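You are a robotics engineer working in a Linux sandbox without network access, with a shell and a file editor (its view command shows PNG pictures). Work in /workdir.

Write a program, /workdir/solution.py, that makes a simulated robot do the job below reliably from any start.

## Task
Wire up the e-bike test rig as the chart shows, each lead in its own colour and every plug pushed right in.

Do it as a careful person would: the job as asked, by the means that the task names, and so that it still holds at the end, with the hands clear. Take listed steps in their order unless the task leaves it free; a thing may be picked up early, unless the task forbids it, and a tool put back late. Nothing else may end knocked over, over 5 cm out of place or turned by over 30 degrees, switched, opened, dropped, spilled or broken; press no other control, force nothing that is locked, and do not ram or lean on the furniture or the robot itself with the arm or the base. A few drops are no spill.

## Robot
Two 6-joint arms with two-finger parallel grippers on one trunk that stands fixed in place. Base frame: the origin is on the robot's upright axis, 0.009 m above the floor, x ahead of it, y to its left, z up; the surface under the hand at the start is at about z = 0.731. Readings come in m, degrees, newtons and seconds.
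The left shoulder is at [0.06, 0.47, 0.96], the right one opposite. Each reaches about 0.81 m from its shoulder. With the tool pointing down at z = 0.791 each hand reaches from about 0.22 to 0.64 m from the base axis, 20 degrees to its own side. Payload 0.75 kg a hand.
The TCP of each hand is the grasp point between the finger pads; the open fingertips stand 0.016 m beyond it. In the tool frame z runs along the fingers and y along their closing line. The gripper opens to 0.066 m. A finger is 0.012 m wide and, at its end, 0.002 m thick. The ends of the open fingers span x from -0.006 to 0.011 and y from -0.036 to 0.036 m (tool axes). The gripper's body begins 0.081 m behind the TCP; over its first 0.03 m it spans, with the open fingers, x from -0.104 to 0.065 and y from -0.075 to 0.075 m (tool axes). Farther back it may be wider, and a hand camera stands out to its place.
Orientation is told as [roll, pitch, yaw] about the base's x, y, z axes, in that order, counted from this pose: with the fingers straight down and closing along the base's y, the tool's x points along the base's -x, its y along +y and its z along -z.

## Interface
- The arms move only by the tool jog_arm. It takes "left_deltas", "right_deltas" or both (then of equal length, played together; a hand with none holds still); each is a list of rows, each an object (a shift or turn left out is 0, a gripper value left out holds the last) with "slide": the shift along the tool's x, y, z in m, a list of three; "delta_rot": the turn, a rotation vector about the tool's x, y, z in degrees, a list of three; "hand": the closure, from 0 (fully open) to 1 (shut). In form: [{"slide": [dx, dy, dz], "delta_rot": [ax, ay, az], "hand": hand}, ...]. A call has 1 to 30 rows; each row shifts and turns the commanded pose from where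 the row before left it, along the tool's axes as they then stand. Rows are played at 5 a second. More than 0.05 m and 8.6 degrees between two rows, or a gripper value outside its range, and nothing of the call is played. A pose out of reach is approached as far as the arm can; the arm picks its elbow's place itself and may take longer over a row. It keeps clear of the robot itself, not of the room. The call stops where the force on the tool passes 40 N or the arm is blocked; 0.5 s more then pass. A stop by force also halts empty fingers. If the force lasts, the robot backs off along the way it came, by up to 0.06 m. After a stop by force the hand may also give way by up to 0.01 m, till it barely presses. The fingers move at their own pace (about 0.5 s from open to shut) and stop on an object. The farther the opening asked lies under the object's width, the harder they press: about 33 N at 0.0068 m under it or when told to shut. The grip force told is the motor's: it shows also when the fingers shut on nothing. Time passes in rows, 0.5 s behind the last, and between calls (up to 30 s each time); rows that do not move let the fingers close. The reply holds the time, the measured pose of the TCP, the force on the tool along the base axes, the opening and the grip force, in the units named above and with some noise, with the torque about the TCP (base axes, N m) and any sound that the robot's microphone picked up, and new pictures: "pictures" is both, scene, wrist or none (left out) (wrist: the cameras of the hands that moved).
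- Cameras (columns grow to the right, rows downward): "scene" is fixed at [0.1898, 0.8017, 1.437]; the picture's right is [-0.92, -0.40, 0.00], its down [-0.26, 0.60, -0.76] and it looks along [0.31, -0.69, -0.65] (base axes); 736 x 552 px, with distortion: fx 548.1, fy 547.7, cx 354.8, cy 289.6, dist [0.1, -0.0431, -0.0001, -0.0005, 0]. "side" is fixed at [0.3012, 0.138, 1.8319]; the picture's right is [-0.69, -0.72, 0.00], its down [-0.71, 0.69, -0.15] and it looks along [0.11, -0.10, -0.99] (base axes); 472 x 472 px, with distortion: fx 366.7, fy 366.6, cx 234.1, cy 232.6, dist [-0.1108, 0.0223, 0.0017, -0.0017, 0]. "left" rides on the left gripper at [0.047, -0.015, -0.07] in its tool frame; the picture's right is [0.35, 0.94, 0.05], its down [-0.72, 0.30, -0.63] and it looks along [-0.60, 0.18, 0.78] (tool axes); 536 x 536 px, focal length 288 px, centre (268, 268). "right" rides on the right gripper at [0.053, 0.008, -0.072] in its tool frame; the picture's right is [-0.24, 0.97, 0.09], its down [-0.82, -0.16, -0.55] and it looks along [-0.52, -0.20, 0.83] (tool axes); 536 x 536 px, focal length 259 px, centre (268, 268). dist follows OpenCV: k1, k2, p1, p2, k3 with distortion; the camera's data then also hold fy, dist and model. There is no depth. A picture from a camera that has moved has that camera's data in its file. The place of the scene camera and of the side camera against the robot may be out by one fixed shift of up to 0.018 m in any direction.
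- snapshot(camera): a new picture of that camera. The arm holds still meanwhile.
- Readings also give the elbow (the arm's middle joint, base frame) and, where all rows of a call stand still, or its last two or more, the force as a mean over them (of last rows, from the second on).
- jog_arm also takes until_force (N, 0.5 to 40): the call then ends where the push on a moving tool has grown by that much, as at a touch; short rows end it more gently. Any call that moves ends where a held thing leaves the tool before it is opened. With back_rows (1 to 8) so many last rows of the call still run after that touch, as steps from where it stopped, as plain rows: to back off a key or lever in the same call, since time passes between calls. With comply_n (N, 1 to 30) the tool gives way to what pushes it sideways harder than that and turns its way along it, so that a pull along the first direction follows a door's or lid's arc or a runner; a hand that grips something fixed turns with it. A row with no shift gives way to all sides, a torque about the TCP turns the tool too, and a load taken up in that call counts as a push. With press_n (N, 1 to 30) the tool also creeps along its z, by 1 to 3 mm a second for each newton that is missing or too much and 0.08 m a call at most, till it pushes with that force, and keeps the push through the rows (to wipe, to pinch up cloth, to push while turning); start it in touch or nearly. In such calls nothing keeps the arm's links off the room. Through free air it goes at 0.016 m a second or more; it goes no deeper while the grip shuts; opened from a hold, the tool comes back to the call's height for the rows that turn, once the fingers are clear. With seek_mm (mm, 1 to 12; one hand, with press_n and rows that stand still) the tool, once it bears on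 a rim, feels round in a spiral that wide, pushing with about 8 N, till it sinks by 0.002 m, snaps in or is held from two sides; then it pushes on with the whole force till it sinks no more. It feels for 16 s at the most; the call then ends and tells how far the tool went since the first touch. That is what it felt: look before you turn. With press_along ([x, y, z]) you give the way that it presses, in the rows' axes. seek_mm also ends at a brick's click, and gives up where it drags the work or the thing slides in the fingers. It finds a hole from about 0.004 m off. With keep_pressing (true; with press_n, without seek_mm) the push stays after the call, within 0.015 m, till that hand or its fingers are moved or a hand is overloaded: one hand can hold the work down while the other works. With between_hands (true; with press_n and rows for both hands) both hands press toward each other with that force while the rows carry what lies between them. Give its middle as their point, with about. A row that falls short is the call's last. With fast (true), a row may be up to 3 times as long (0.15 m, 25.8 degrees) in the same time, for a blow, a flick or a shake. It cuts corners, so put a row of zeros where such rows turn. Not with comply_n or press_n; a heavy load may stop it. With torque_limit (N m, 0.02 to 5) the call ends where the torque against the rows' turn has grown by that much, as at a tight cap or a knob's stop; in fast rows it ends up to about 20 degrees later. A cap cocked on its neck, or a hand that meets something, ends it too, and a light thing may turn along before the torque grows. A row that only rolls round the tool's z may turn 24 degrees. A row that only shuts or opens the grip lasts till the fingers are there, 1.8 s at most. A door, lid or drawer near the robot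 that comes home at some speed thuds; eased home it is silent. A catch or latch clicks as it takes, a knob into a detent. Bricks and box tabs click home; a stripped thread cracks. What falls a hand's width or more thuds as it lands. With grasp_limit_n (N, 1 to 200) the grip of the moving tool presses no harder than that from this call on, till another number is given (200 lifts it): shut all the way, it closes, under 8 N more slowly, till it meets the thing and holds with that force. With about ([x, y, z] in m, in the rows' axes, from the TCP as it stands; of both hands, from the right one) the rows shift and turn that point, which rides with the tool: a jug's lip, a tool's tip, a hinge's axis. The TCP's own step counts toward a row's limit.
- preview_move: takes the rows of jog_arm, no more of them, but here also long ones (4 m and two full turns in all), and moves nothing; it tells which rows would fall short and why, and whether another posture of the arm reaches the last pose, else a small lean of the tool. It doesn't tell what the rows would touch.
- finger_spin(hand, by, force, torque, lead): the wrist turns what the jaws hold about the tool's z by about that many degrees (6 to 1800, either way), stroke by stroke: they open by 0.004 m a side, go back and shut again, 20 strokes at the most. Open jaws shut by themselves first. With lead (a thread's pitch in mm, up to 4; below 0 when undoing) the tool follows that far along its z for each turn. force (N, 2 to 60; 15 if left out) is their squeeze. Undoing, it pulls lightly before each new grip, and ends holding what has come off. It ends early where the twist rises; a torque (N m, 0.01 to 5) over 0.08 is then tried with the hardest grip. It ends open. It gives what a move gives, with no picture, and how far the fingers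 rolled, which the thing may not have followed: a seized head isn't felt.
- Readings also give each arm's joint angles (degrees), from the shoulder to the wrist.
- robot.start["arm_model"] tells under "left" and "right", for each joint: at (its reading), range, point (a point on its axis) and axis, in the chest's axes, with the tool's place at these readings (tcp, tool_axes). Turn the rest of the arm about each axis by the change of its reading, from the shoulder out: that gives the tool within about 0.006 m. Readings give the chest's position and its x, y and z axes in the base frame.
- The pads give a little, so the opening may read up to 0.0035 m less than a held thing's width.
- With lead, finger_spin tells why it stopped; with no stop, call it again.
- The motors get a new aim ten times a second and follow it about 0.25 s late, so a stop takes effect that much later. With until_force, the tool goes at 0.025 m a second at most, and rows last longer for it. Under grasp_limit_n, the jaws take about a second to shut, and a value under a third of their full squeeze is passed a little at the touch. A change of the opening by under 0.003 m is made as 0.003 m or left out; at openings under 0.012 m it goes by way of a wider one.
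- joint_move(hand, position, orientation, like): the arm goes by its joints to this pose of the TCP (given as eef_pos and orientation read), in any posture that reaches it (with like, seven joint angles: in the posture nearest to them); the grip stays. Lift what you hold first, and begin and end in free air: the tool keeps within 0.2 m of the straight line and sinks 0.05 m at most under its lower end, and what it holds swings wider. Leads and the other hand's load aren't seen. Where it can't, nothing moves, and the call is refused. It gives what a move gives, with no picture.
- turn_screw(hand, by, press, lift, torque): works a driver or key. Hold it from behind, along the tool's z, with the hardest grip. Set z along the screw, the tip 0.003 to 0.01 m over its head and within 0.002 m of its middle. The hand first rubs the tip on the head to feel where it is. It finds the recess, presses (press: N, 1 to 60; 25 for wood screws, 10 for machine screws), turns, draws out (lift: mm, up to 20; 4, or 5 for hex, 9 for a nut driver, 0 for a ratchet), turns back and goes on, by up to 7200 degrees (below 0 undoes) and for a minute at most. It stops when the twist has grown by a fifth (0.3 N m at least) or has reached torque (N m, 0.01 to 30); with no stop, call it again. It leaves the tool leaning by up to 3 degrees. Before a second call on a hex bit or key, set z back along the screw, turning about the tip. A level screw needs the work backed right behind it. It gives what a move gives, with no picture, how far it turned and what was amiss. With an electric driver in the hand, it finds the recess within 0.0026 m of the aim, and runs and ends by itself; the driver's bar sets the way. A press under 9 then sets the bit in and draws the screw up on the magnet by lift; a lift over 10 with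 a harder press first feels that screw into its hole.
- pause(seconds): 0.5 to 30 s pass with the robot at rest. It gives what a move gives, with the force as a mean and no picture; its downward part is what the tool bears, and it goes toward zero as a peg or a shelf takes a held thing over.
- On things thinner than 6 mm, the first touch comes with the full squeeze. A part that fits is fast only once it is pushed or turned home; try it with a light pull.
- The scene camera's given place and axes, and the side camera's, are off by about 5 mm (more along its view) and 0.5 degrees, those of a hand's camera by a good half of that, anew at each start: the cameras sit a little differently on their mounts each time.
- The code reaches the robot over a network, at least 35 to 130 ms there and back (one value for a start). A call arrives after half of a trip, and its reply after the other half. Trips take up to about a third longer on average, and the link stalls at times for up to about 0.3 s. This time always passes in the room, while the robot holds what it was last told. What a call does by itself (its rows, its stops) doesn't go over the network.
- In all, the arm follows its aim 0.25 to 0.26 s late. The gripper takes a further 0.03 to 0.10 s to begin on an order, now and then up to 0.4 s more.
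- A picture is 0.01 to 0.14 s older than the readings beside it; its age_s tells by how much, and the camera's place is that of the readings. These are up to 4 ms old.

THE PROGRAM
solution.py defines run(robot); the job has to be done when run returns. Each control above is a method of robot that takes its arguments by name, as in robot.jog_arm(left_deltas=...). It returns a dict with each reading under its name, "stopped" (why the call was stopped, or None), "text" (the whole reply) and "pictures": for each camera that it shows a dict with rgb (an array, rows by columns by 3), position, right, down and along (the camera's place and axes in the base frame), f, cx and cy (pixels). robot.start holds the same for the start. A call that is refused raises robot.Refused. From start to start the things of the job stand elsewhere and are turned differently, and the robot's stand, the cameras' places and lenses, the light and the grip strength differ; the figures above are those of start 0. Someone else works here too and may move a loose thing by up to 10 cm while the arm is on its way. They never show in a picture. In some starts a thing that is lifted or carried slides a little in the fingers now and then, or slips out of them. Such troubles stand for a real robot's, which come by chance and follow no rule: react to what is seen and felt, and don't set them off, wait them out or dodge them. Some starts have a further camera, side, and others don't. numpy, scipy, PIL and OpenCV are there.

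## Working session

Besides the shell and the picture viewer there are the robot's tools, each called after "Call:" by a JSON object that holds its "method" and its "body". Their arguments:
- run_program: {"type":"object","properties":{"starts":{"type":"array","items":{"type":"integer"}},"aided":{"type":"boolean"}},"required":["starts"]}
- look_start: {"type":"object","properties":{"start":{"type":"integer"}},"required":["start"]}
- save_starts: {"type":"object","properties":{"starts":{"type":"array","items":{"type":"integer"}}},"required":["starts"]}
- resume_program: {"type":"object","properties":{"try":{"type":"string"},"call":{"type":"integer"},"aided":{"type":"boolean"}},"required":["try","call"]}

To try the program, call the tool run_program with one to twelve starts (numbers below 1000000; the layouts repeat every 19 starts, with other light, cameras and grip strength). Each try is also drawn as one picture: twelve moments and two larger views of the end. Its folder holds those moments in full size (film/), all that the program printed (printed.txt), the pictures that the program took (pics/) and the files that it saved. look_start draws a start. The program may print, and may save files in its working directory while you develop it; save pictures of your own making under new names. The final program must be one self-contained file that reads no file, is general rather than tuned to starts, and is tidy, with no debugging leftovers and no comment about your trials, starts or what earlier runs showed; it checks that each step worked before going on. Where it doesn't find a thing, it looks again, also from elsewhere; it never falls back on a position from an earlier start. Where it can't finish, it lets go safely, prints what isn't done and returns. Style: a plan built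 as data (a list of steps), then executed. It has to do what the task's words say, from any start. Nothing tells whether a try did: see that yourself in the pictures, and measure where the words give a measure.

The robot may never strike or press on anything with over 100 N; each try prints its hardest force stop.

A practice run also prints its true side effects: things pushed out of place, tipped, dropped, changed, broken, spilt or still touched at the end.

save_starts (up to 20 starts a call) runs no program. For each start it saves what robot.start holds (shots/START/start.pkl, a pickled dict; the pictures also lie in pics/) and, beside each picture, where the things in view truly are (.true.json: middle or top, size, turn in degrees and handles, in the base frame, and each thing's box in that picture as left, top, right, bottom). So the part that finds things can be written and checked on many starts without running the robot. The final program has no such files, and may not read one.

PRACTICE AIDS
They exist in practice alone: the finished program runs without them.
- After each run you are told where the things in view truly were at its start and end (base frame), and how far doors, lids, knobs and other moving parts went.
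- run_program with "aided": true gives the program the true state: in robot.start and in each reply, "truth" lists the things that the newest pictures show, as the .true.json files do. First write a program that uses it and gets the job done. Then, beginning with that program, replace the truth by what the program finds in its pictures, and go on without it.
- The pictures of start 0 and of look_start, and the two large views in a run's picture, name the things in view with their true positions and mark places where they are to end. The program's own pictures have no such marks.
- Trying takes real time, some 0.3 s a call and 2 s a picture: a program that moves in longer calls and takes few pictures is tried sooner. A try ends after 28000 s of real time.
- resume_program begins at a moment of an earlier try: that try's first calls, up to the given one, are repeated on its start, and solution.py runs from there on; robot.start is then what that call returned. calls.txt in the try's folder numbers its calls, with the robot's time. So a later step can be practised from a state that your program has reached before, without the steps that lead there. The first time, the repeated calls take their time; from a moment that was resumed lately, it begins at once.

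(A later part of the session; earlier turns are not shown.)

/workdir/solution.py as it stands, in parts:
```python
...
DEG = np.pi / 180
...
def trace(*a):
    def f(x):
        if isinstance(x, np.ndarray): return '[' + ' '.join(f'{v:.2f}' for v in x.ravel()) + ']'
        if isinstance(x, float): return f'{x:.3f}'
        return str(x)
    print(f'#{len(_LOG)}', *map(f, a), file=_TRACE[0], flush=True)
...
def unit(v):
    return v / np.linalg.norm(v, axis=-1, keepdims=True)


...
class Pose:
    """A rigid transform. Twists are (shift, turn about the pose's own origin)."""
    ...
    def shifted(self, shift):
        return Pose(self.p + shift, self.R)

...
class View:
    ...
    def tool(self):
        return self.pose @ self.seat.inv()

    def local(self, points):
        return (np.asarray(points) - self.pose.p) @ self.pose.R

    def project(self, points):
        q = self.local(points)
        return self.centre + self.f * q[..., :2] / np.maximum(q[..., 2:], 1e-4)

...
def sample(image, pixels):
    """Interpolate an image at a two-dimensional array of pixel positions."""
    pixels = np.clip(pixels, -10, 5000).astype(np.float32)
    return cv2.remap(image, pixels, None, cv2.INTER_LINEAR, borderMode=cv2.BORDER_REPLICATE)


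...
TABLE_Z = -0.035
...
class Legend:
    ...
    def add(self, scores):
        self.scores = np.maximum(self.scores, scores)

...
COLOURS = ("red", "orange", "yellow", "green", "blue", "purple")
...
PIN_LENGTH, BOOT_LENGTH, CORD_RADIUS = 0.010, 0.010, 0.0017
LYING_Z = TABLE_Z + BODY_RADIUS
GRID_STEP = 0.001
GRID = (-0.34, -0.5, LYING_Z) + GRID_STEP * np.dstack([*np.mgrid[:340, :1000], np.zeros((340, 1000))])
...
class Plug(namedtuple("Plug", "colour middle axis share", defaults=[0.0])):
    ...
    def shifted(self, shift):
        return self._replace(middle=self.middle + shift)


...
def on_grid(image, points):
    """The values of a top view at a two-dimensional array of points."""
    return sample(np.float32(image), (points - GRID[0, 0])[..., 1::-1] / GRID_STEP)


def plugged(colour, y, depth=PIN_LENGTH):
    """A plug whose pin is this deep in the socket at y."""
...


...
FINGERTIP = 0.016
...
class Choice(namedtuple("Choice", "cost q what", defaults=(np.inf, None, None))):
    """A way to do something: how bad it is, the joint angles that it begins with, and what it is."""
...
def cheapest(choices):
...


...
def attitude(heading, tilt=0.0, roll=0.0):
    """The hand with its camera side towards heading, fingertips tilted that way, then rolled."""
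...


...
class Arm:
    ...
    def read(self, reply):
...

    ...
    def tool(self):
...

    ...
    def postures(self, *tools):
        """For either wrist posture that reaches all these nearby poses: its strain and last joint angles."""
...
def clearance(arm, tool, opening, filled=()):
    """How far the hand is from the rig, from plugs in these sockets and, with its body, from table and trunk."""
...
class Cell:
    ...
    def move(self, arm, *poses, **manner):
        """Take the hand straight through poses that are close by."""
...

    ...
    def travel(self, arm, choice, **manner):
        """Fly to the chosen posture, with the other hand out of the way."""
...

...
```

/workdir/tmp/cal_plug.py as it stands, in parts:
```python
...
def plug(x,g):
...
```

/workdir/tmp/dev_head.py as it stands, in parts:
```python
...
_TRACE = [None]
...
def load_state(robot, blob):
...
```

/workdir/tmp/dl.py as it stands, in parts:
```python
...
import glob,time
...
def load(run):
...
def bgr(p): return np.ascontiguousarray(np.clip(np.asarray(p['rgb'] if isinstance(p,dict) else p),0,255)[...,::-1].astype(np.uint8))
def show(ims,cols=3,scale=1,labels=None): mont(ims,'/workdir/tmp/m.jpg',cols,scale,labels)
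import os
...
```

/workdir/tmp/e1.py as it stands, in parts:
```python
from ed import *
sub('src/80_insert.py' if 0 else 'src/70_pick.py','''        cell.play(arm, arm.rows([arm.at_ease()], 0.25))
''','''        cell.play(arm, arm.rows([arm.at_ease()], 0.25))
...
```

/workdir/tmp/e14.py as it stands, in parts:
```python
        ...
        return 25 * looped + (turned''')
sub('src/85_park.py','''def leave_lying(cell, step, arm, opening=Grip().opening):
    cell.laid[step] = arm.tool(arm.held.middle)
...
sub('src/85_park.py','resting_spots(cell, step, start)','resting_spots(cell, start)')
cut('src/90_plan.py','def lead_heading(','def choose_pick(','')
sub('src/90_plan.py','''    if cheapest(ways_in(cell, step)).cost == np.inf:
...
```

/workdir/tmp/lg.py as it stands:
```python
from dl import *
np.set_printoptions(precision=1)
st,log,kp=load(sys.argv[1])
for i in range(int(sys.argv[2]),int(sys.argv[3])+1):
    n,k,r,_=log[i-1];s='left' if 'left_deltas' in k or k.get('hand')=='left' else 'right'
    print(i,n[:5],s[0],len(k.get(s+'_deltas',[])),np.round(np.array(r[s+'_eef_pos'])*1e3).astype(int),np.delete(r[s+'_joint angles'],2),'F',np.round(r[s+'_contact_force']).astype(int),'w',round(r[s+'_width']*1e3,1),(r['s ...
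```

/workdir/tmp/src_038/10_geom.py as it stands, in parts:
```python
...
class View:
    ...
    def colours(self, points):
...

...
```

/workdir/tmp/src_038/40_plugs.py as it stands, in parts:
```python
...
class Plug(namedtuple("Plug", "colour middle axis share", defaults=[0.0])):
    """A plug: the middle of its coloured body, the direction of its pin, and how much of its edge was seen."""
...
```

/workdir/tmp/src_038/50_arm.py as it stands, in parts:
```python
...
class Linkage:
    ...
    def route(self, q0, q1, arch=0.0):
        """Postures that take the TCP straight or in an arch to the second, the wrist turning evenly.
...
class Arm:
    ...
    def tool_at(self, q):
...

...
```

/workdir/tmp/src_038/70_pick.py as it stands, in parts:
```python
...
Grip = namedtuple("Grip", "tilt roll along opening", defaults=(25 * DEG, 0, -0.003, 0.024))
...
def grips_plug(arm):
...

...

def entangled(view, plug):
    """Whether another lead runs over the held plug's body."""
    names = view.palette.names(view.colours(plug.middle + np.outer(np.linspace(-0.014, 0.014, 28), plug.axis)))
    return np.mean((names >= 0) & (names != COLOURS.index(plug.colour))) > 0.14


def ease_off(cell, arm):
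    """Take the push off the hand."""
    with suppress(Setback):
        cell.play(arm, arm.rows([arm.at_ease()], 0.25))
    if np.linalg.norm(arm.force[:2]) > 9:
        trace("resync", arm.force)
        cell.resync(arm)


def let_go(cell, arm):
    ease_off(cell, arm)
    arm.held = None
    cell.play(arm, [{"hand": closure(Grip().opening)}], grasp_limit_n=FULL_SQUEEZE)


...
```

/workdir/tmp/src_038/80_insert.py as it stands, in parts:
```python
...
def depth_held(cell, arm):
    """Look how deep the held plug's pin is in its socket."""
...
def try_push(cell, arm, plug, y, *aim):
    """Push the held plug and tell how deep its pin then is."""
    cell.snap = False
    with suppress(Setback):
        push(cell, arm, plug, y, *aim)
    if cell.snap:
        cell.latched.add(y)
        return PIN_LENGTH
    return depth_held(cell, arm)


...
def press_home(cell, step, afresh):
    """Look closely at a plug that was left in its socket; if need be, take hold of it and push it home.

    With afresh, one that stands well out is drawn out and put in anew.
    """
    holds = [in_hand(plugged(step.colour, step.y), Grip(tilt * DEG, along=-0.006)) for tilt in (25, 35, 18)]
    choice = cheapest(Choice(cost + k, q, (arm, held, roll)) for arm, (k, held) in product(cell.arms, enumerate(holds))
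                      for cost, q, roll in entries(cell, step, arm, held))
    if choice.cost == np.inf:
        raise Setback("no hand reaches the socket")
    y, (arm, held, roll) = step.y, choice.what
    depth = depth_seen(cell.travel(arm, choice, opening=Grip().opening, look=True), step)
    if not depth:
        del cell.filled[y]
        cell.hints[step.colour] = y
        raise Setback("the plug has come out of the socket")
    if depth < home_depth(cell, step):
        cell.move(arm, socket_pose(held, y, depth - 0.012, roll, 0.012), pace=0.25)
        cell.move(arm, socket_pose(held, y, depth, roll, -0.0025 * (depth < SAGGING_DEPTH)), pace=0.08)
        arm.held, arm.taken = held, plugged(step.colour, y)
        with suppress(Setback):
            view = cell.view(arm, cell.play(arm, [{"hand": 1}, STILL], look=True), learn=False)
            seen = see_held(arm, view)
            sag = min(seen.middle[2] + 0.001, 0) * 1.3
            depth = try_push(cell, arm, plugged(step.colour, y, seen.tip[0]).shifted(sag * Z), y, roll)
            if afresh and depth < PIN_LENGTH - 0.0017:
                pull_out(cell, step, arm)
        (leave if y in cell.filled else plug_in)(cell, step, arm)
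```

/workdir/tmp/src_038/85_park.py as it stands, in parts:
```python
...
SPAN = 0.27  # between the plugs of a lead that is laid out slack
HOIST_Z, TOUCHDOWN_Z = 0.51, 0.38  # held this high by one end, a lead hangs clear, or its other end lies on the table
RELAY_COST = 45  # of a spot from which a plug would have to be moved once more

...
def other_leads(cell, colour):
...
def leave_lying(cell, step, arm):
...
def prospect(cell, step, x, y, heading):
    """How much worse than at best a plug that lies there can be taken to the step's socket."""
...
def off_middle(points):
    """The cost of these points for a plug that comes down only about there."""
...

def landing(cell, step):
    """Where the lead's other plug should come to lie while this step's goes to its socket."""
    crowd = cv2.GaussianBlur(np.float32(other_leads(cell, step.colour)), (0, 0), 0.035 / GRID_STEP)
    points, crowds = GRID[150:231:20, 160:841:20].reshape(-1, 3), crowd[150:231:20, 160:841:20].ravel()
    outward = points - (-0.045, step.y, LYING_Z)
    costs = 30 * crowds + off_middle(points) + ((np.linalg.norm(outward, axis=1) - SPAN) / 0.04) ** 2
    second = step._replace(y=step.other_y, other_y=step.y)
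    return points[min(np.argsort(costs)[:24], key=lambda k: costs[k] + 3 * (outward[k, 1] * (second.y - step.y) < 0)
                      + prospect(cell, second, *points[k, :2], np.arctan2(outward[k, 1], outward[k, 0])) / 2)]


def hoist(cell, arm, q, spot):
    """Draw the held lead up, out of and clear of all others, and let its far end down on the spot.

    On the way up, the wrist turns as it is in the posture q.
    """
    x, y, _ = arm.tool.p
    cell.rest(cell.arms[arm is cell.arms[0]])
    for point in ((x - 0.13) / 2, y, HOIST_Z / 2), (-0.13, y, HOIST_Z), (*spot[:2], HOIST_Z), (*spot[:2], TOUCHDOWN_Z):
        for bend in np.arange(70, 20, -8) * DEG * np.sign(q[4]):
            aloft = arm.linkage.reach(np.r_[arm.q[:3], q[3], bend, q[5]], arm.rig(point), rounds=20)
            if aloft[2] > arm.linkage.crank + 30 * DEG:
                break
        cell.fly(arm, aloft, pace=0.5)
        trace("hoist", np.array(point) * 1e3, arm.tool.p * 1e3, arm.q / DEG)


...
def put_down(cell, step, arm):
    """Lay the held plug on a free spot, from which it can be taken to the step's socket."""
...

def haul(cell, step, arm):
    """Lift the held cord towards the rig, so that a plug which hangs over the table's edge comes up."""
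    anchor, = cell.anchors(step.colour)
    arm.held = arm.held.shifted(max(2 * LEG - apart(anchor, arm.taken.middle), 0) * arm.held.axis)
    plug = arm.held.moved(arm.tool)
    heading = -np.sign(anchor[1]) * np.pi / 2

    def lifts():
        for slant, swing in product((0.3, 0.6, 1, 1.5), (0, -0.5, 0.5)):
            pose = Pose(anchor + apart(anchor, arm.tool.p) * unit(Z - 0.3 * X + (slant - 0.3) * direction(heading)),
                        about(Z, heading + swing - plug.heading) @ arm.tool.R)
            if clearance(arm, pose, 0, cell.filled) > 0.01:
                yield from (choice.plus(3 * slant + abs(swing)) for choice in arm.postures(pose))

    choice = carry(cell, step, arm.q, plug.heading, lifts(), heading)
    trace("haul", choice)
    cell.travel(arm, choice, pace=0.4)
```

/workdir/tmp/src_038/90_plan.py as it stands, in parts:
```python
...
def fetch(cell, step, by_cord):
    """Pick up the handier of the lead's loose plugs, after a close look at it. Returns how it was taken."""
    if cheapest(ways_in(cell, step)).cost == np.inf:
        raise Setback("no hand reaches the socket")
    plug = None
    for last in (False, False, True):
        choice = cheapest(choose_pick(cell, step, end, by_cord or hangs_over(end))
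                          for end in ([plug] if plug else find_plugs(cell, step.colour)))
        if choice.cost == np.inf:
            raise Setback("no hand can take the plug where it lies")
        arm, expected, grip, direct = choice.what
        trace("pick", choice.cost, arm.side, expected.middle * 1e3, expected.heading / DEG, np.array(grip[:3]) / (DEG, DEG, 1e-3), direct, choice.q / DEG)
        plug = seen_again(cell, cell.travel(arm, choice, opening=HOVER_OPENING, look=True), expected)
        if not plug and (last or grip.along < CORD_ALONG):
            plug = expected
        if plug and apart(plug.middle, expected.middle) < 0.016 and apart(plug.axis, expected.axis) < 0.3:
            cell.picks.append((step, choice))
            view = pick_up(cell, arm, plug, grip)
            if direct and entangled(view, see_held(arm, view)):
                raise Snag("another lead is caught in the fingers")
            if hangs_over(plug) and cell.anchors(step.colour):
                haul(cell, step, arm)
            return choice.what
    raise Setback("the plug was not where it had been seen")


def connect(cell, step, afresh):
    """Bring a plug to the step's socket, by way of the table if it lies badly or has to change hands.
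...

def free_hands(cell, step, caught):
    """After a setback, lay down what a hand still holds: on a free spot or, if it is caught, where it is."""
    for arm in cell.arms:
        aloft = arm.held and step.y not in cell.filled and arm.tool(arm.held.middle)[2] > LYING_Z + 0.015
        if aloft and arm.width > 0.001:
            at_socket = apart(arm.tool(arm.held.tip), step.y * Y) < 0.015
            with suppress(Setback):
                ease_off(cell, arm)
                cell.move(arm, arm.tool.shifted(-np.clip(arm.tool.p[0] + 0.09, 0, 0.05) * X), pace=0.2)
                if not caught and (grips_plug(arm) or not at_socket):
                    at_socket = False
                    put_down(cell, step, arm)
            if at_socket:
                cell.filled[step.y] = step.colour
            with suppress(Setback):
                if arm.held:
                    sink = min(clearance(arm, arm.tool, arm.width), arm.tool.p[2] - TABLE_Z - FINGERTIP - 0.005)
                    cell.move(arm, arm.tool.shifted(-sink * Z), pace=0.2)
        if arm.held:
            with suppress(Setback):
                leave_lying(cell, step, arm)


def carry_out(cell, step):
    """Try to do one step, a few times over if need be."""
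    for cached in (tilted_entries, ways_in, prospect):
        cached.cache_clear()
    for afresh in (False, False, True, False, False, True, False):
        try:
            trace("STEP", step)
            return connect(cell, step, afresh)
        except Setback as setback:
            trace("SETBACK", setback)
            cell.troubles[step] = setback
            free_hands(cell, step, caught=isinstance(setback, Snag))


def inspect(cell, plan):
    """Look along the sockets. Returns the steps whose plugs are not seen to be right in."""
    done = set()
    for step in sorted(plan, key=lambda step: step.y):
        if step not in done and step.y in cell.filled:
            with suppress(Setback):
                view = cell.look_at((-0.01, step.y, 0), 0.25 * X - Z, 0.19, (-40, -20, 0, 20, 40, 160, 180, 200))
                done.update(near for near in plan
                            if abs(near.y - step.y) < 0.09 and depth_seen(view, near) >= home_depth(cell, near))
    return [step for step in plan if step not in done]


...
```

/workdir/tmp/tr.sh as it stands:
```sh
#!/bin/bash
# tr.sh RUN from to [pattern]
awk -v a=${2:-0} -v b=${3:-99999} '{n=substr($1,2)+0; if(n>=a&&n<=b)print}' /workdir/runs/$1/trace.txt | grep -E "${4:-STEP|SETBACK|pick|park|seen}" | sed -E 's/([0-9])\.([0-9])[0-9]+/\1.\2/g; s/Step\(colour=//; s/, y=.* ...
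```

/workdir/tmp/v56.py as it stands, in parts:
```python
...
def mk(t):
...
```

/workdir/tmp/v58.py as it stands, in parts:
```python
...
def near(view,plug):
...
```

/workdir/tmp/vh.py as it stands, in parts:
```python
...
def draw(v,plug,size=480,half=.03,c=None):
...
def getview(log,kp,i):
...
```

View /workdir/tmp/m.jpg

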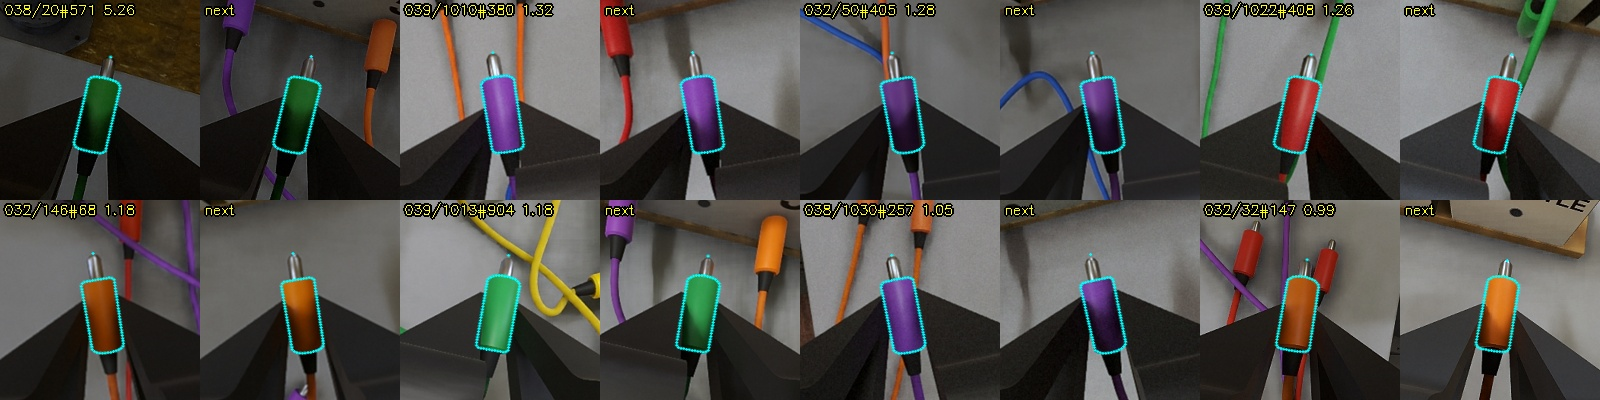

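```bash
cd /workdir/tmp && cat > t59.py <<'E'
from v58 import *
for r in R:
    if r[:2] in {('038/1002',392),('038/16',366),('038/16',399),('039/1009',98),('039/1013',458)}:
        v,p=mk(r[3]);c=v.colours(p.middle+np.outer(np.linspace(-0.014,0.014,28),p.axis));h=cv2.cvtColor(c,cv2.COLOR_RGB2HSV)[0]
        print(r[:2],round(float(near(v,p)),2),v.palette.hues.astype(int));print(' '.join(f"{(a+180)%360-180:.0f}/{b*10:.0f}" for a,b,_ in h))
E
python3 t59.py; ./tr.sh ../runs/039_start1009 345 500 'pick|grasp|SETBACK|park|retilt|held' 135 60
```

```text
('038/1002', 392) 0.0 [  9  29  51 126 223 284]
25/9 27/9 26/9 24/9 20/8 10/8 3/7 2/7 3/8 5/8 5/8 5/9 6/9 9/10 20/8 26/7 28/8 27/7 28/7 28/7 28/8 29/8 29/8 29/8 29/8 30/8 29/8 30/9
('038/16', 366) 0.0 [  6  27  50 126 223 284]
10/9 10/9 12/10 10/10 10/9 8/9 9/9 7/9 6/9 9/10 8/9 5/9 7/9 6/9 6/9 5/8 5/9 6/9 7/9 6/8 7/9 7/8 6/8 16/8 27/5 45/4 46/4 49/5
('038/16', 399) 0.0 [  6  27  50 126 223 284]
12/10 10/9 9/9 13/9 11/9 10/9 9/9 7/9 9/9 7/9 6/9 7/9 6/9 4/8 6/8 6/8 6/9 5/8 5/8 6/8 7/8 7/8 6/8 6/8 19/6 30/6 36/5 42/5
('039/1009', 98) 1.46 [  5  26  50 126 223 284]
5/8 6/9 5/9 5/9 5/9 5/9 4/9 5/9 4/9 3/9 6/9 3/8 3/8 3/8 4/9 3/8 4/8 4/8 4/8 5/8 5/8 5/8 5/8 5/8 5/8 5/8 4/8 5/8
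('039/1013', 458) 1.34 [  8  28  51 126 223 284]
157/1 135/7 135/7 137/5 137/5 137/5 137/5 137/5 137/6 137/6 138/6 138/6 138/6 138/6 138/6 138/6 138/6 137/6 138/6 137/6 137/6 137/7 137/7 137/7 137/7 137/7 137/7 136/7
#350 pick 1.7 right [-161.0 -193.8 -32.5] -134.9 [19.0 0.0 -3.0] True [50.0 56.7 46.8 -0.3 95.4 10.1]
#356 grasp -3.0 30.0 0.0
#356 SETBACK the fingers did not get the lead
#360 pick 9.3 right [-119.2 -160.1 -31.5] -130.1 [0.0 0.0 2.0] True [50.1 50.2 57.4 -3.6 72.6 5.5]
#366 grasp 2.0 30.0 11.2
#367 held 0.7 [-0.4 1.7 4.3] [56.0 -0.4 11.9] tip [-124.4 -162.1 31.1] [-43.3 -11.5] w 11.2
#368 retilt 6.4 [-119.0 -139.7 -18.2] 28.6 31.0
#377 grasp -3.0 18.0 11.2
#378 held 0.9 [-3.0 0.8 6.0] [53.9 -0.1 19.2] tip [-115.4 -136.5 40.4] [26.8 11.1] w 11.2
#379 retilt 4.8 [-119.0 -139.7 -18.2] 28.6 31.0
#388 grasp -3.0 18.0 11.2
#389 held 0.6 [-4.3 0.4 6.7] [51.5 -0.0 25.1] tip [-115.6 -137.5 36.9] [27.6 5.3] w 11.2
#389 SETBACK the right arm cannot reach there
#392 park 1.8 [-140.0 -240.0 -28.5] -71.0 [57.6 44.9 71.9 -22.2 82.4 -40.4]
#400 pick 13.3 right [-140.3 -229.1 -29.0] -82.6 [25.0 0.0 -40.0] False [59.7 57.6 46.3 -18.3 96.5 -35.5]
#406 grasp -42.5 18.0 2.5
#408 park 1.0 [-140.0 -240.0 -28.5] -71.0 [61.1 51.6 58.2 -20.3 89.3 -39.6]
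#416 pick 1.7 right [-119.7 -225.7 -27.5] -60.7 [25.0 0.0 -3.0] True [58.5 46.3 68.4 -24.3 80.7 -49.5]
#422 grasp -0.5 20.0 11.2
#423 held 0.2 [-6.6 0.1 7.7] [50.8 0.0 26.3] tip [-122.6 -222.6 30.1] [-49.9 -2.4] w 10.9
#423 SETBACK the plug does not lie right in the fingers
#426 park 1.1 [-140.0 -240.0 -28.5] -71.0 [58.0 45.1 70.8 -21.4 82.5 -40.5]
#434 pick 0.5 right [-144.5 -224.3 -30.7] -79.0 [25.0 0.0 -3.0] True [58.0 50.4 60.5 -18.6 89.4 -34.8]
#440 grasp -3.0 30.0 3.9
#440 SETBACK the fingers did not get the lead
#444 pick 1.7 right [-148.1 -197.7 -29.9] -78.7 [19.0 9.0 -3.0] True [61.0 47.0 65.8 -21.9 78.9 -28.1]
#450 grasp -3.0 30.0 11.5
#451 held 0.5 [3.3 3.4 -5.2] [50.4 1.4 27.1] tip [-154.4 -195.7 45.3] [-55.5 -9.5] w 11.5
#452 retilt 7.5 [-120.4 -140.5 -18.7] 28.6 38.0
#461 grasp -3.0 18.0 11.5
#462 held 0.2 [-3.7 0.1 9.7] [46.8 -0.0 33.0] tip [-114.0 -136.2 31.9] [27.3 2.6] w 11.5
#462 SETBACK the plug does not lie right in the fingers
#465 park 3.3 [-140.0 -240.0 -28.5] -71.0 [61.3 54.0 58.2 -28.4 97.0 -39.1]
#473 pick 12.1 left [-139.8 -221.3 -29.0] -73.2 [25.0 0.0 -40.0] False [-58.3 45.7 69.6 -11.2 41.1 -152.9]
#480 grasp -40.0 18.0 2.2
#482 park 1.1 [-140.0 -240.0 -28.5] -71.0 [-59.2 49.0 63.3 -11.1 44.3 -152.5]
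#491 pick 3.4 right [-123.1 -223.5 -26.1] -59.7 [25.0 -9.0 -3.0] True [57.3 51.8 58.1 -20.0 91.3 -57.0]
#497 grasp -0.5 20.0 11.2
#498 held 0.9 [-0.6 0.2 11.9] [51.7 0.2 24.5] tip [-120.6 -225.4 30.9] [-49.5 -0.2] w 11.2
#499 held 0.8 [-0.3 0.4 11.1] [51.4 0.0 25.3] tip [-40.9 -185.8 31.0] [0.3 -0.7] w 11.2
```

```bash
cd /workdir/tmp && cat > v60.py <<'E'
from vh import *
st,log,kp=load(sys.argv[1]);ims=[];ids=[int(a) for a in sys.argv[3:]]
for i in ids:
    v=getview(log,kp,i)
    ims.append(draw(v,Plug(*kp['plug',i]),340,.045) if ('plug',i) in kp else bgr(v.rgb)[:340,98:438].copy())
show(ims,int(sys.argv[2]),1,ids)
E
python3 v60.py 039_start1009 5 351 361 367 389 417 423 435 445 451 462
```

```text
(no output)
```

View /workdir/tmp/m.jpg

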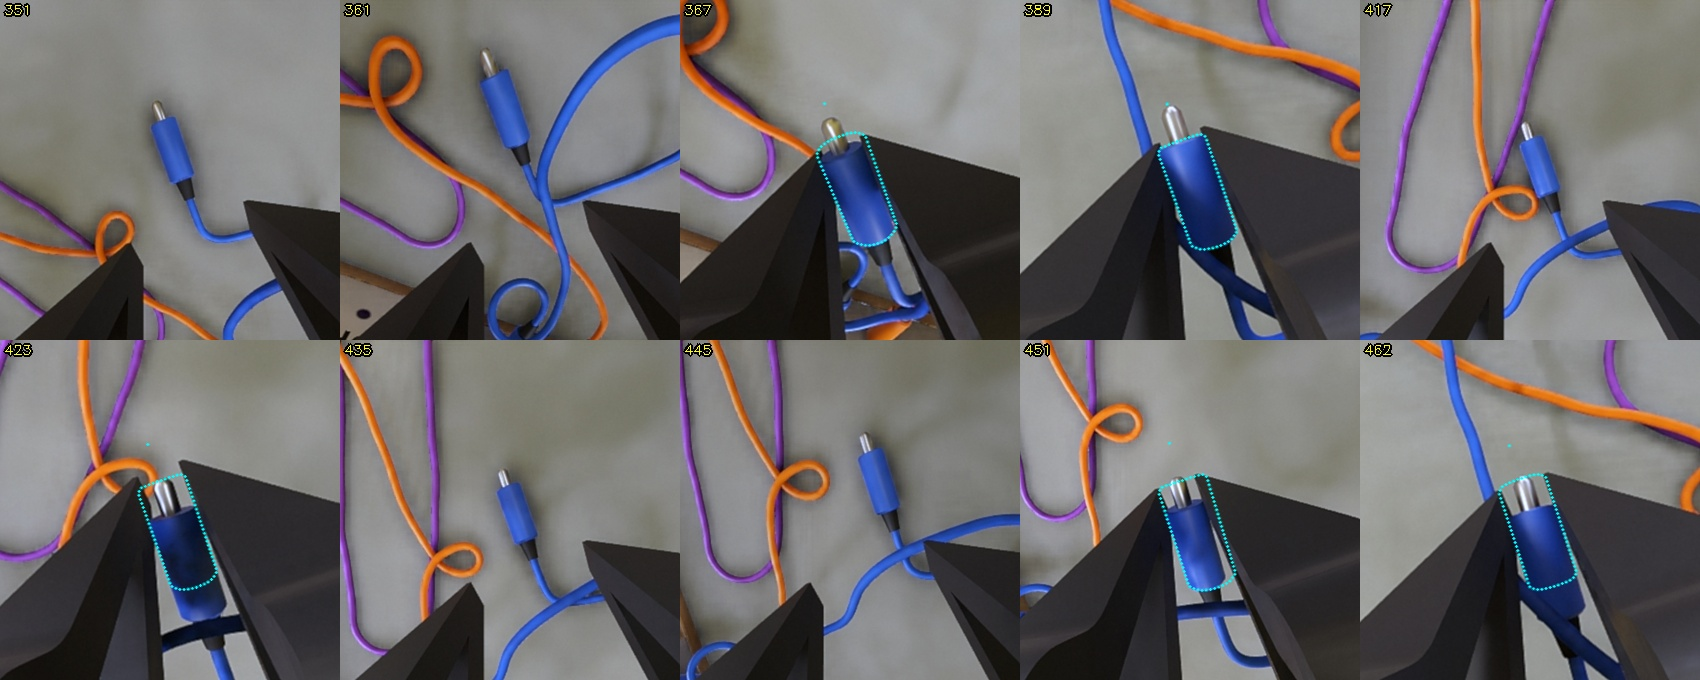

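```bash
cd /workdir/tmp && for x in 038_start1030:162 038_start1030:363 039_start1013:889 039_start1022:356 039_start1022:597; do d=${x%:*}; n=${x#*:}; echo $x; grep -v " slack \| cal \| push " ../runs/$d/trace.txt | grep -B4 -A3 "^#$n SETBACK" | cut -c1-150; done | head -50; for x in 038_start1002:201 038_start1030:596 038_start114:63 039_start1012:358 039_start1012:376 039_start1013:246 039_start1013:791; do d=${x%:*}; n=${x#*:}; echo $x; grep -v " slack \| cal " ../runs/$d/trace.txt | grep -B4 "^#$n SETBACK" | head -4| cut -c1-130; done | head -40
```

```text
038_start1030:162
#159 lower [1.93 0.50 1.88 0.21 -0.17 -0.08] [-2.80 -1.40 1.30]
#160 lower [1.40 0.04 -1.81 0.05 -0.38 0.02] [2.20 1.00 3.80]
#161 grasp -3.000 30.000 11.200
#162 held 0.881 [5.19 -0.15 8.72] [31.58 0.21 47.80] tip [-148.75 -152.36 30.22] [-51.27 -19.46] w 11.200
#162 SETBACK the right arm cannot reach there
#167 STEP Step(colour='yellow', socket='HEADLAMP', y=0.1848, other_y=np.float64(0.0998))
#169 loose yellow(-138,-130,-29.2,-68,-0,100%) red(-221,-316,-32.1,-66,-0,90%) red(-176,-298,-31.8,-66,-0,89%) orange(-197,45,-31.7,66,-0,89%) purple(
#169 pick 4.697 right [-137.74 -129.60 -29.17] -67.817 [31.00 -9.00 -3.00] True [31.79 36.56 86.25 -32.94 75.12 -69.07]
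038_start1030:363
#360 lower [0.69 -2.27 3.70 -0.69 -0.31 0.07] [-1.40 2.70 1.90]
#361 lower [-0.00 -1.59 -1.19 -0.27 -0.00 -0.37] [-2.00 2.20 4.10]
#362 grasp -3.000 18.000 11.200
#363 held 0.788 [-2.67 -0.17 3.76] [53.09 0.18 21.54] tip [-83.86 276.58 48.23] [-0.37 9.68] w 11.200
#363 SETBACK the left arm cannot reach there
#366 park 16.307 [-155.00 330.00 -28.50] 81.240 [-55.83 56.16 49.49 33.26 76.79 30.75]
#368 lower [0.31 1.13 4.74 0.23 0.11 -0.17] [-2.50 3.70 5.80]
#369 lower [0.41 1.03 4.65 0.43 0.02 -0.30] [-6.20 7.60 10.20]
039_start1013:889
#886 lower [3.23 -2.28 1.78 -0.57 -0.66 -0.14] [1.30 -0.40 7.10]
#887 lower [3.37 -2.35 0.59 -0.35 -0.66 -0.59] [-3.00 0.00 12.60]
#888 grasp -3.000 30.000 11.600
#889 held 0.982 [3.53 0.14 9.24] [35.26 0.13 45.16] tip [-68.03 239.37 29.28] [47.78 -20.35] w 11.600
#889 SETBACK the left arm cannot reach there
#894 STEP Step(colour='green', socket='controller 4', y=np.float64(-0.01996), other_y=0.2698)
#896 loose green(-78,213,-30.2,70,-0,82%)
#896 pick 3.049 left [-77.93 212.61 -30.22] 69.913 [19.00 0.00 -3.00] True [-32.25 35.51 87.59 17.79 62.66 65.67]
039_start1022:356
#353 hoist [-182.42 -298.33 255.00] [-185.11 -309.13 256.84] [40.96 -0.88 102.92 -30.49 70.08 -94.21]
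#354 hoist [-130.00 -298.33 510.00] [-130.45 -308.99 507.61] [36.68 -4.87 68.57 -30.11 70.11 -94.07]
#355 hoist [-150.00 280.00 510.00] [-191.30 195.27 462.38] [70.25 42.75 27.74 -29.35 22.03 -94.78]
#356 hoist [-150.00 280.00 380.00] [-177.28 224.30 359.35] [70.25 51.26 26.79 -29.02 22.08 -95.63]
#356 SETBACK the right arm cannot reach there
#359 !! 575.800 heard: thud
#359 STEP Step(colour='red', socket='controller 2', y=np.float64(0.059879999999999996), other_y=0.3548)
#361 loose red(-202,234,-29.7,48,0,99%) orange(-253,33,-29.1,77,0,97%) red(-207,255,-30.4,20,0,96%) orange(-219,26,-28.7,71,-0,96%) green(-227,357,-34
039_start1022:597
#594 lower [2.32 0.22 -0.47 0.35 -0.13 -0.10] [-4.80 -5.50 5.20]
#595 lower [2.78 1.05 -0.63 0.16 -0.34 -0.07] [0.00 -1.10 6.10]
#596 grasp -3.000 18.000 11.200
#597 held 0.942 [-3.09 0.19 9.06] [49.99 -0.18 27.99] tip [-82.45 26.60 32.54] [27.51 1.53] w 11.200
#597 SETBACK the right arm cannot reach there
#602 STEP Step(colour='green', socket='controller 4', y=np.float64(-0.01996), other_y=0.2698)
#604 loose green(-104,10,-30.9,22,0,100%)
#604 pick 0.845 right [-104.37 9.96 -30.90] 21.685 [31.00 0.00 -3.00] True [57.93 41.49 78.57 -24.00 33.13 -130.51]
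038_start1002:201
#197 push 31.318 [8.83 0.50 -0.26] [-33.75 -11.69 -5.00] [0.44 -0.33 2.09]
#198 held 0.864 [2.45 0.12 12.73] [47.58 0.65 31.92] tip [7.97 -184.72 0.17] [0.17 -2.34] w 11.200
#199 !! 292.500 heard: snap
#201 seen blue -0.185 0.917 [9.67 0.25 -0.45] [-0.23 0.08]
038_start1030:596
#591 push 27.000 [9.49 0.99 0.26] [-31.62 -1.31 -0.30] [0.77 0.26 -0.78]
#592 push 27.000 [9.99 0.94 0.15] [-34.45 -3.98 0.90] [0.76 0.15 -1.04]
#593 held 0.831 [2.40 -0.12 12.43] [50.01 -0.14 27.95] tip [8.78 -19.75 0.57] [0.62 -1.60] w 11.200
#596 seen green -0.020 0.972 [9.33 0.10 -0.11] [-0.78 0.75]
038_start114:63
#58 push 25.110 [7.05 -0.46 -0.73] [-26.53 0.41 -4.30] [-0.59 -0.74 2.71]
#59 push 26.910 [7.96 -0.33 -0.12] [-33.74 -2.23 -1.70] [-0.46 0.00 2.71]
#60 held 0.933 [2.76 -0.12 13.58] [46.29 -0.44 33.76] tip [6.24 99.87 0.29] [-0.10 -4.23] w 11.600
#63 seen yellow 0.100 0.944 [7.54 -0.02 -0.86] [0.60 0.32]
039_start1012:358
#353 push 28.558 [10.35 1.68 0.09] [-29.15 -10.24 -3.70] [1.67 -0.03 1.76]
#354 push 28.558 [10.66 1.63 0.09] [-33.59 -13.91 -3.70] [1.63 -0.03 1.63]
#355 held 0.759 [-0.25 0.53 12.41] [53.58 0.13 20.29] tip [7.58 -184.89 1.40] [-0.09 -1.01] w 11.200
#358 seen blue -0.185 1.000 [7.80 0.05 0.07] [-1.62 0.75]
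039_start1012:376
#371 push 14.400 [9.42 0.08 -1.70] [-13.02 1.40 2.00] [0.19 -1.70 -0.73]
#372 push 14.400 [9.42 0.14 -1.70] [-20.31 -5.81 2.40] [0.26 -1.70 -0.58]
#373 push 16.200 [9.53 0.24 -1.69] [-17.37 -2.37 1.10] [0.14 -1.69 -0.43]
#376 seen blue -0.185 1.000 [9.15 0.10 -0.38] [-0.17 0.08]
039_start1013:246
#242 push 30.950 [10.60 1.40 0.41] [-35.04 -3.46 2.30] [1.31 0.34 -3.52]
#243 !! 369.500 heard: snap
#243 held 0.800 [1.15 -1.03 15.52] [51.94 0.06 24.19] tip [9.23 -268.94 -2.46] [0.25 -2.83] w 11.200
#246 seen purple -0.270 1.000 [9.63 -0.17 0.86] [-0.74 0.77]
039_start1013:791
#786 push 32.400 [9.26 -0.42 -0.84] [-31.42 0.07 -2.30] [-0.32 -0.85 -0.17]
#787 push 34.200 [9.48 -0.28 -0.77] [-33.59 0.85 -4.50] [-0.39 -0.82 -0.17]
#788 held 0.983 [0.93 -0.26 11.39] [50.10 0.23 27.81] tip [8.33 354.69 0.10] [0.51 -3.36] w 11.200
#791 seen red 0.355 1.000 [8.81 -0.07 -0.62] [0.94 -0.95]
```

```bash
cd /workdir/tmp && python3 lg.py 039_start1022 355 360 | cut -c1-140; ./tr.sh ../runs/039_start1022 335 420 'pick|grasp|SETBACK|park|retilt|held|entry' 150 14; grep -c thud ../runs/03[1289]*/trace.txt | grep -v ":0"; grep -h -B3 thud ../runs/03[89]*/trace.txt | cut -c1-110 | head -30
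```

```text
355 jog_a r 23 [ 340  202 1240] [ 70.3  42.9  27.6 -29.6  22.  -94.6] F [-1 -8 -2] w 11.6 
356 jog_a r 6 [ 351  233 1137] [ 70.2  51.4  26.5 -29.   22.1 -95.8] F [-1 -7  0] w 11.6 
357 jog_a r 1 [ 350  231 1149] [ 70.2  51.5  24.4 -26.8  23.4 -97.7] F [-2 -8 -1] w 11.6 
358 jog_a r 2 [ 351  230 1161] [  70.1   53.7   18.   -22.6   26.7 -101.6] F [ 0 -6  0] w 11.6 
359 jog_a r 1 [ 351  233 1150] [  70.1   53.7   19.7  -23.6   25.5 -100.5] F [1 6 0] w 24.4 
360 jog_a r 13 [ 358 -430  982] [  7.9  -9.1 115.4  -0.2  73.2   7.6] F [-4 -1 -2] w 24.4 
#345 pick 9.9 right [-218.3 -328.1 -30.2] -56.9 [37.0 0.0 -3.0] True [51.3 20.6 121.7 -42.9 54.1 -44.6]
#351 grasp -3.0 30.0 11.6
#352 held 1.0 [3.0 0.0 14.3] [47.0 0.0 32.6] tip [-215.7 -327.7 34.6] [-47.9 2.0] w 11.6
#356 SETBACK the right arm cannot reach there
#361 pick 2.6 left [-202.1 233.8 -29.7] 48.1 [19.0 9.0 -3.0] True [-55.0 25.8 104.3 19.9 67.1 65.6]
#367 grasp -3.0 20.0 11.2
#368 held 0.9 [1.8 -0.0 13.8] [54.2 0.1 18.5] tip [-199.8 237.1 30.4] [42.5 -0.0] w 11.2
#373 held 0.8 [1.8 -0.2 13.3] [53.9 0.3 19.3] tip [-44.0 65.3 23.5] [0.0 -1.7] w 11.2
#373 entry 0.0 0.0 [-48.5 47.6 64.8 21.4 59.2 119.2]
#375 held 0.8 [2.1 -0.3 12.9] [54.2 0.2 18.5] tip [-6.9 58.8 -0.8] [-0.0 0.4] w 11.2
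#401 pick 2.2 left [-227.8 246.5 -30.5] 95.8 [25.0 0.0 -3.0] True [-52.1 30.6 97.3 14.5 76.8 23.1]
#407 grasp -3.0 30.0 11.2
#408 held 0.9 [5.2 0.1 13.3] [50.9 0.0 26.2] tip [-223.4 250.8 39.6] [56.8 -3.2] w 11.2
#409 held 0.9 [5.4 -0.1 12.8] [51.7 0.0 24.5] tip [-41.0 352.8 35.7] [-0.2 2.4] w 11.2
../runs/032_start50/trace.txt:1
../runs/039_start1022/trace.txt:1
#356 slack right lead [0.16 -1.04 -0.01 -1.48 -0.65 1.53] way 0+0-0+ miss [-2.10 1.65 -0.91 -0.27 -0.21 0.55]
#356 hoist [-150.00 280.00 380.00] [-177.28 224.30 359.35] [70.25 51.26 26.79 -29.02 22.08 -95.63]
#356 SETBACK the right arm cannot reach there
#359 !! 575.800 heard: thud
```

```bash
cd /workdir/tmp && cat ed.py | head -20 && python3 - <<'E'
from ed import *
import re
def rep(f,a,b):
    p='/workdir/src/'+f;s=open(p).read();assert s.count(a)==1,(f,a,s.count(a));open(p,'w').write(s.replace(a,b))
def between(f,a,b,new):
    p='/workdir/src/'+f;s=open(p).read();i=s.index(a);j=s.index(b,i);open(p,'w').write(s[:i]+new+s[j:])
between('70_pick.py','def entangled(','def ease_off(','''def entangled(cell, view, plug):
    """Whether another lead runs over the held plug's body, or one that is plugged in is pinched beside it.

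    A pinched cord comes out from between the fingers, and looks thicker than those down on the table.
    """
    names = view.palette.names(view.rgb)
    others = (names >= 0) & (names != COLOURS.index(plug.colour))
    body = plug.middle + np.outer(np.linspace(-0.014, 0.008, 22), plug.axis)
    fixed = others & np.isin(names, [COLOURS.index(colour) for colour in cell.filled.values()])
    radii = cv2.distanceTransform(np.uint8(fixed), cv2.DIST_L2, 0) * view.local(plug.shoulder)[2] / view.f
    ahead = np.linspace(0.018, 0.04, 16)[:, None]
    lines = [plug.middle + ahead * plug.axis + (aside + slant * ahead) * view.tool.R[:, 1]
             for aside, slant in product(np.linspace(-0.007, 0.007, 15), np.linspace(-0.3, 0.3, 13))]
    radius = np.percentile(sample(radii, view.project(lines)), 30, axis=1).max()
    return sample(np.float32(others), view.project([body])).mean() > 0.16 or 0.74 < radius / CORD_RADIUS < 2


''')
rep('90_plan.py','entangled(view, see_held','entangled(cell, view, see_held')
rep('80_insert.py','''    if cell.snap:
        cell.latched.add(y)
        return PIN_LENGTH
    return depth_held(cell, arm)
''','''    return PIN_LENGTH if cell.snap else depth_held(cell, arm)
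''')
rep('80_insert.py','''    let_go(cell, arm)
    view = cell.move(''','''    let_go(cell, arm)
    if cell.snap:
        cell.latched.add(step.y)
    view = cell.move(''')
rep('80_insert.py','''        arm.held, arm.taken = held, plugged(step.colour, y)
''','''        arm.held, arm.taken, cell.snap = held, plugged(step.colour, y), False
''')
between('85_park.py','def landing(','def hoist(','''def landing(cell, step):
    """Over which spot to let the lead's other plug down, before this step's goes to its socket."""
    crowd = cv2.GaussianBlur(np.float32(other_leads(cell, step.colour)), (0, 0), 0.035 / GRID_STEP)
    points = GRID[150:231:20, 160:841:20].reshape(-1, 3)
    outward, ends = points - (-0.045, step.y, LYING_Z), points - TRAIL * X
    costs = off_middle(points) + ((np.linalg.norm(outward, axis=1) - SPAN) / 0.04) ** 2
    costs += 15 * on_grid(crowd, np.array([points, ends, ends - 0.03 * unit(outward)])).sum(axis=0)
    second = step._replace(y=step.other_y, other_y=step.y)
    return points[min(np.argsort(costs)[:24], key=lambda k: costs[k] + 3 * (outward[k, 1] * (second.y - step.y) < 0)
                      + prospect(cell, second, *ends[k, :2], np.arctan2(outward[k, 1], outward[k, 0])) / 2)]


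''')
rep('85_park.py','''RELAY_COST = 45''','''TRAIL = 0.045  # how far behind the hand a lead hangs down
RELAY_COST = 45''')
rep('85_park.py','''def haul(''','''def sink(cell, arm):
    """Bring the fingertips down to just over the table, as near to where they are as the arm can."""
    def choices():
        x, y, _ = arm.tool.p
        attitudes = [arm.tool.R] + [attitude(heading) for heading in np.arange(0, 360, 30) * DEG]
        for aside, R in product((0, 0.05, 0.1, 0.2, 0.3), attitudes):
            pose = Pose((np.clip(x, -0.24, -0.07), y + aside * arm.sign, TABLE_Z + FINGERTIP + 0.005), R)
            if clearance(arm, pose, Grip().opening, cell.filled) > 0:
                for strain, q, _ in arm.postures(pose):
                    yield Choice(0.02 * strain + 5 * aside + np.abs(q - arm.q).max(), q)

    cell.travel(arm, cheapest(choices()), pace=0.3)


def haul(''')
between('90_plan.py','def free_hands(','def inspect(','''def free_hands(cell, step, caught):
    """After a setback, lay down what a hand still holds: on a free spot or, if it is caught, where it is."""
    for arm in cell.arms:
        aloft = arm.held and step.y not in cell.filled and arm.tool(arm.held.middle)[2] > LYING_Z + 0.015
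        if aloft and arm.width > 0.001:
            at_socket = np.linalg.norm(arm.tool(arm.held.tip) - step.y * Y) < 0.015
            with suppress(Setback):
                if arm.tool.p[2] < 0.1:
                    ease_off(cell, arm)
                    cell.move(arm, arm.tool.shifted(-np.clip(arm.tool.p[0] + 0.09, 0, 0.05) * X), pace=0.2)
                    at_socket &= not grips_plug(arm)
            if at_socket:
                cell.filled[step.y] = step.colour
            with suppress(Setback):
                if not (at_socket or caught):
                    put_down(cell, step, arm)
            with suppress(Setback):
                if arm.held and not at_socket:
                    sink(cell, arm)
        if arm.held:
            with suppress(Setback):
                leave_lying(cell, step, arm)


def carry_out(cell, step):
    """Try to do one step, a few times over if need be."""
    for cached in (tilted_entries, ways_in, prospect):
        cached.cache_clear()
    afresh = False
    for attempt in range(7):
        try:
            trace("STEP", step)
            return connect(cell, step, afresh)
        except Setback as setback:
            trace("SETBACK", setback)
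            cell.troubles[step], caught = setback, isinstance(setback, Snag)
            free_hands(cell, step, caught)
            afresh = not afresh and (caught or attempt % 3 == 1)


''')
E
cd /workdir && ./mk.sh tmp/full.py && cat tmp/exp9.py tmp/state.py | head -40; grep -n "sink" solution.py | head
```

```text
import os;os.chdir('/workdir')
def sub(f,*pairs):
    s=open(f).read()
    for a,b in zip(pairs[::2],pairs[1::2]):
        assert s.count(a)==1,(f,a,s.count(a));s=s.replace(a,b)
    open(f,'w').write(s)
def cut(f,a,b,new):
    s=open(f).read();i=s.index(a);j=s.index(b,i) if b else len(s);open(f,'w').write(s[:i]+new+s[j:])

def run(robot):
    cell,_=load_state(robot,BLOB)
    step=Step('blue','HORN',BLOCK_Y[3],CONTROLLER_Y[5])
    for k in range(2):
        try: connect(cell,step,False);break
        except Setback as s: trace('SETBACK',s);free_hands(cell,step,False)
from dl import *
st,log,kp=load(sys.argv[1]);ks=sorted(k[1] for k in kp if k[0]=='state');print(ks)
k=int(sys.argv[2]) if len(sys.argv)>2 else ks[-1]
open('/workdir/tmp/blob.py','w').write('\nBLOB=%r\n'%kp['state',k])
1910:def sink(cell, arm):
2077:                    sink(cell, arm)
```

```bash
cd /workdir/tmp && cat > t61.py <<'E'
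from vh import *
class Rb: Refused=KeyError
S_._TRACE[0]=open('/dev/null','w')
for run,i,side in (('039_start1022',356,1),('039_start1022',354,1),('039_start1013',462,0),('039_start1013',497,0),('038_start1030',162,1),('038_start16',366,0),('038_start1030',363,0),('038_start20',470,1)):
    st,log,kp=load(run);k=max(k[1] for k in kp if k[0]=='state' and k[1]<=i)
    r=Rb();r.start={**st,**log[i-1][2]};cell,_=S_.load_state(r,kp['state',k]);arm=cell.arms[side]
    def travel(arm,c,**k):
        if c.q is None: print('none');return
        path=arm.linkage.route(arm.q,c.q)
        print(run,i,arm.tool.p*1e3,'->',arm.tool_at(c.q).p*1e3,np.round((c.q-arm.q)/DEG),round(min(clearance(arm,arm.tool_at(q),.012,cell.filled) for q in path),3))
    cell.travel=travel;sink(cell,arm)
from v56 import R,mk
class C: filled=dict(enumerate(COLOURS))
class D: filled={}
t=time.time();print([(r[0],r[1],bool(entangled(D,*mk(r[3])))) for r in R if entangled(C,*mk(r[3]))],time.time()-t)
E
python3 t61.py 2>&1 | cut -c1-900
```

```text
039_start1022 356 [-177.341  224.347  359.374] -> [-177.35    24.323  -14.028] [-13.  16.   8.  31.  54. -32.] -0.003
039_start1022 354 [-130.372 -308.975  507.639] -> [-130.39  -308.984  -14.011] [-13.  41.  30.  32. -26.  22.] 0.044
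039_start1013 462 [-85.479  63.59   26.362] -> [-85.466  63.6   -13.998] [ 13.  10. -24. -61.  17.  39.] 0.019
039_start1013 497 [-100.797   67.829   40.985] -> [-100.777   67.822  -13.985] [-0.  6.  0.  3. -6. -4.] 0.037
038_start1030 162 [-158.872 -121.996   42.49 ] -> [-158.856 -122.008  -13.982] [ 0.  7. -0. -3. -6.  5.] 0.012
038_start16 366 [-179.21   279.725   49.5  ] -> [-179.212  279.725  -14.003] [ 0.  5.  3.  1. -7. -2.] 0.063
038_start1030 363 [-108.12   276.16    49.413] -> [-108.12   276.161  -13.999] [ 0.  6.  1.  3. -6. -5.] 0.023
038_start20 470 [ -89.327 -280.595   -7.128] -> [ -89.326 -280.597  -14.   ] [ 0.  1. -0. -0. -0.  1.] 0.007
[('032/50', 79, False), ('032/50', 405, False), ('038/1002', 37, False), ('038/1002', 392, True), ('038/28', 76, False), ('038/28', 270, False), ('039/1009', 98, False), ('039/1010', 380, False), ('039/1013', 458, False), ('039/1013', 497, True), ('039/1013', 593, True), ('039/1013', 628, True), ('039/1013', 668, True), ('039/1013', 831, True), ('039/1013', 848, True), ('039/1019', 84, False), ('039/1021', 75, False), ('039/1021', 346, False)] 27.08860468864441
```

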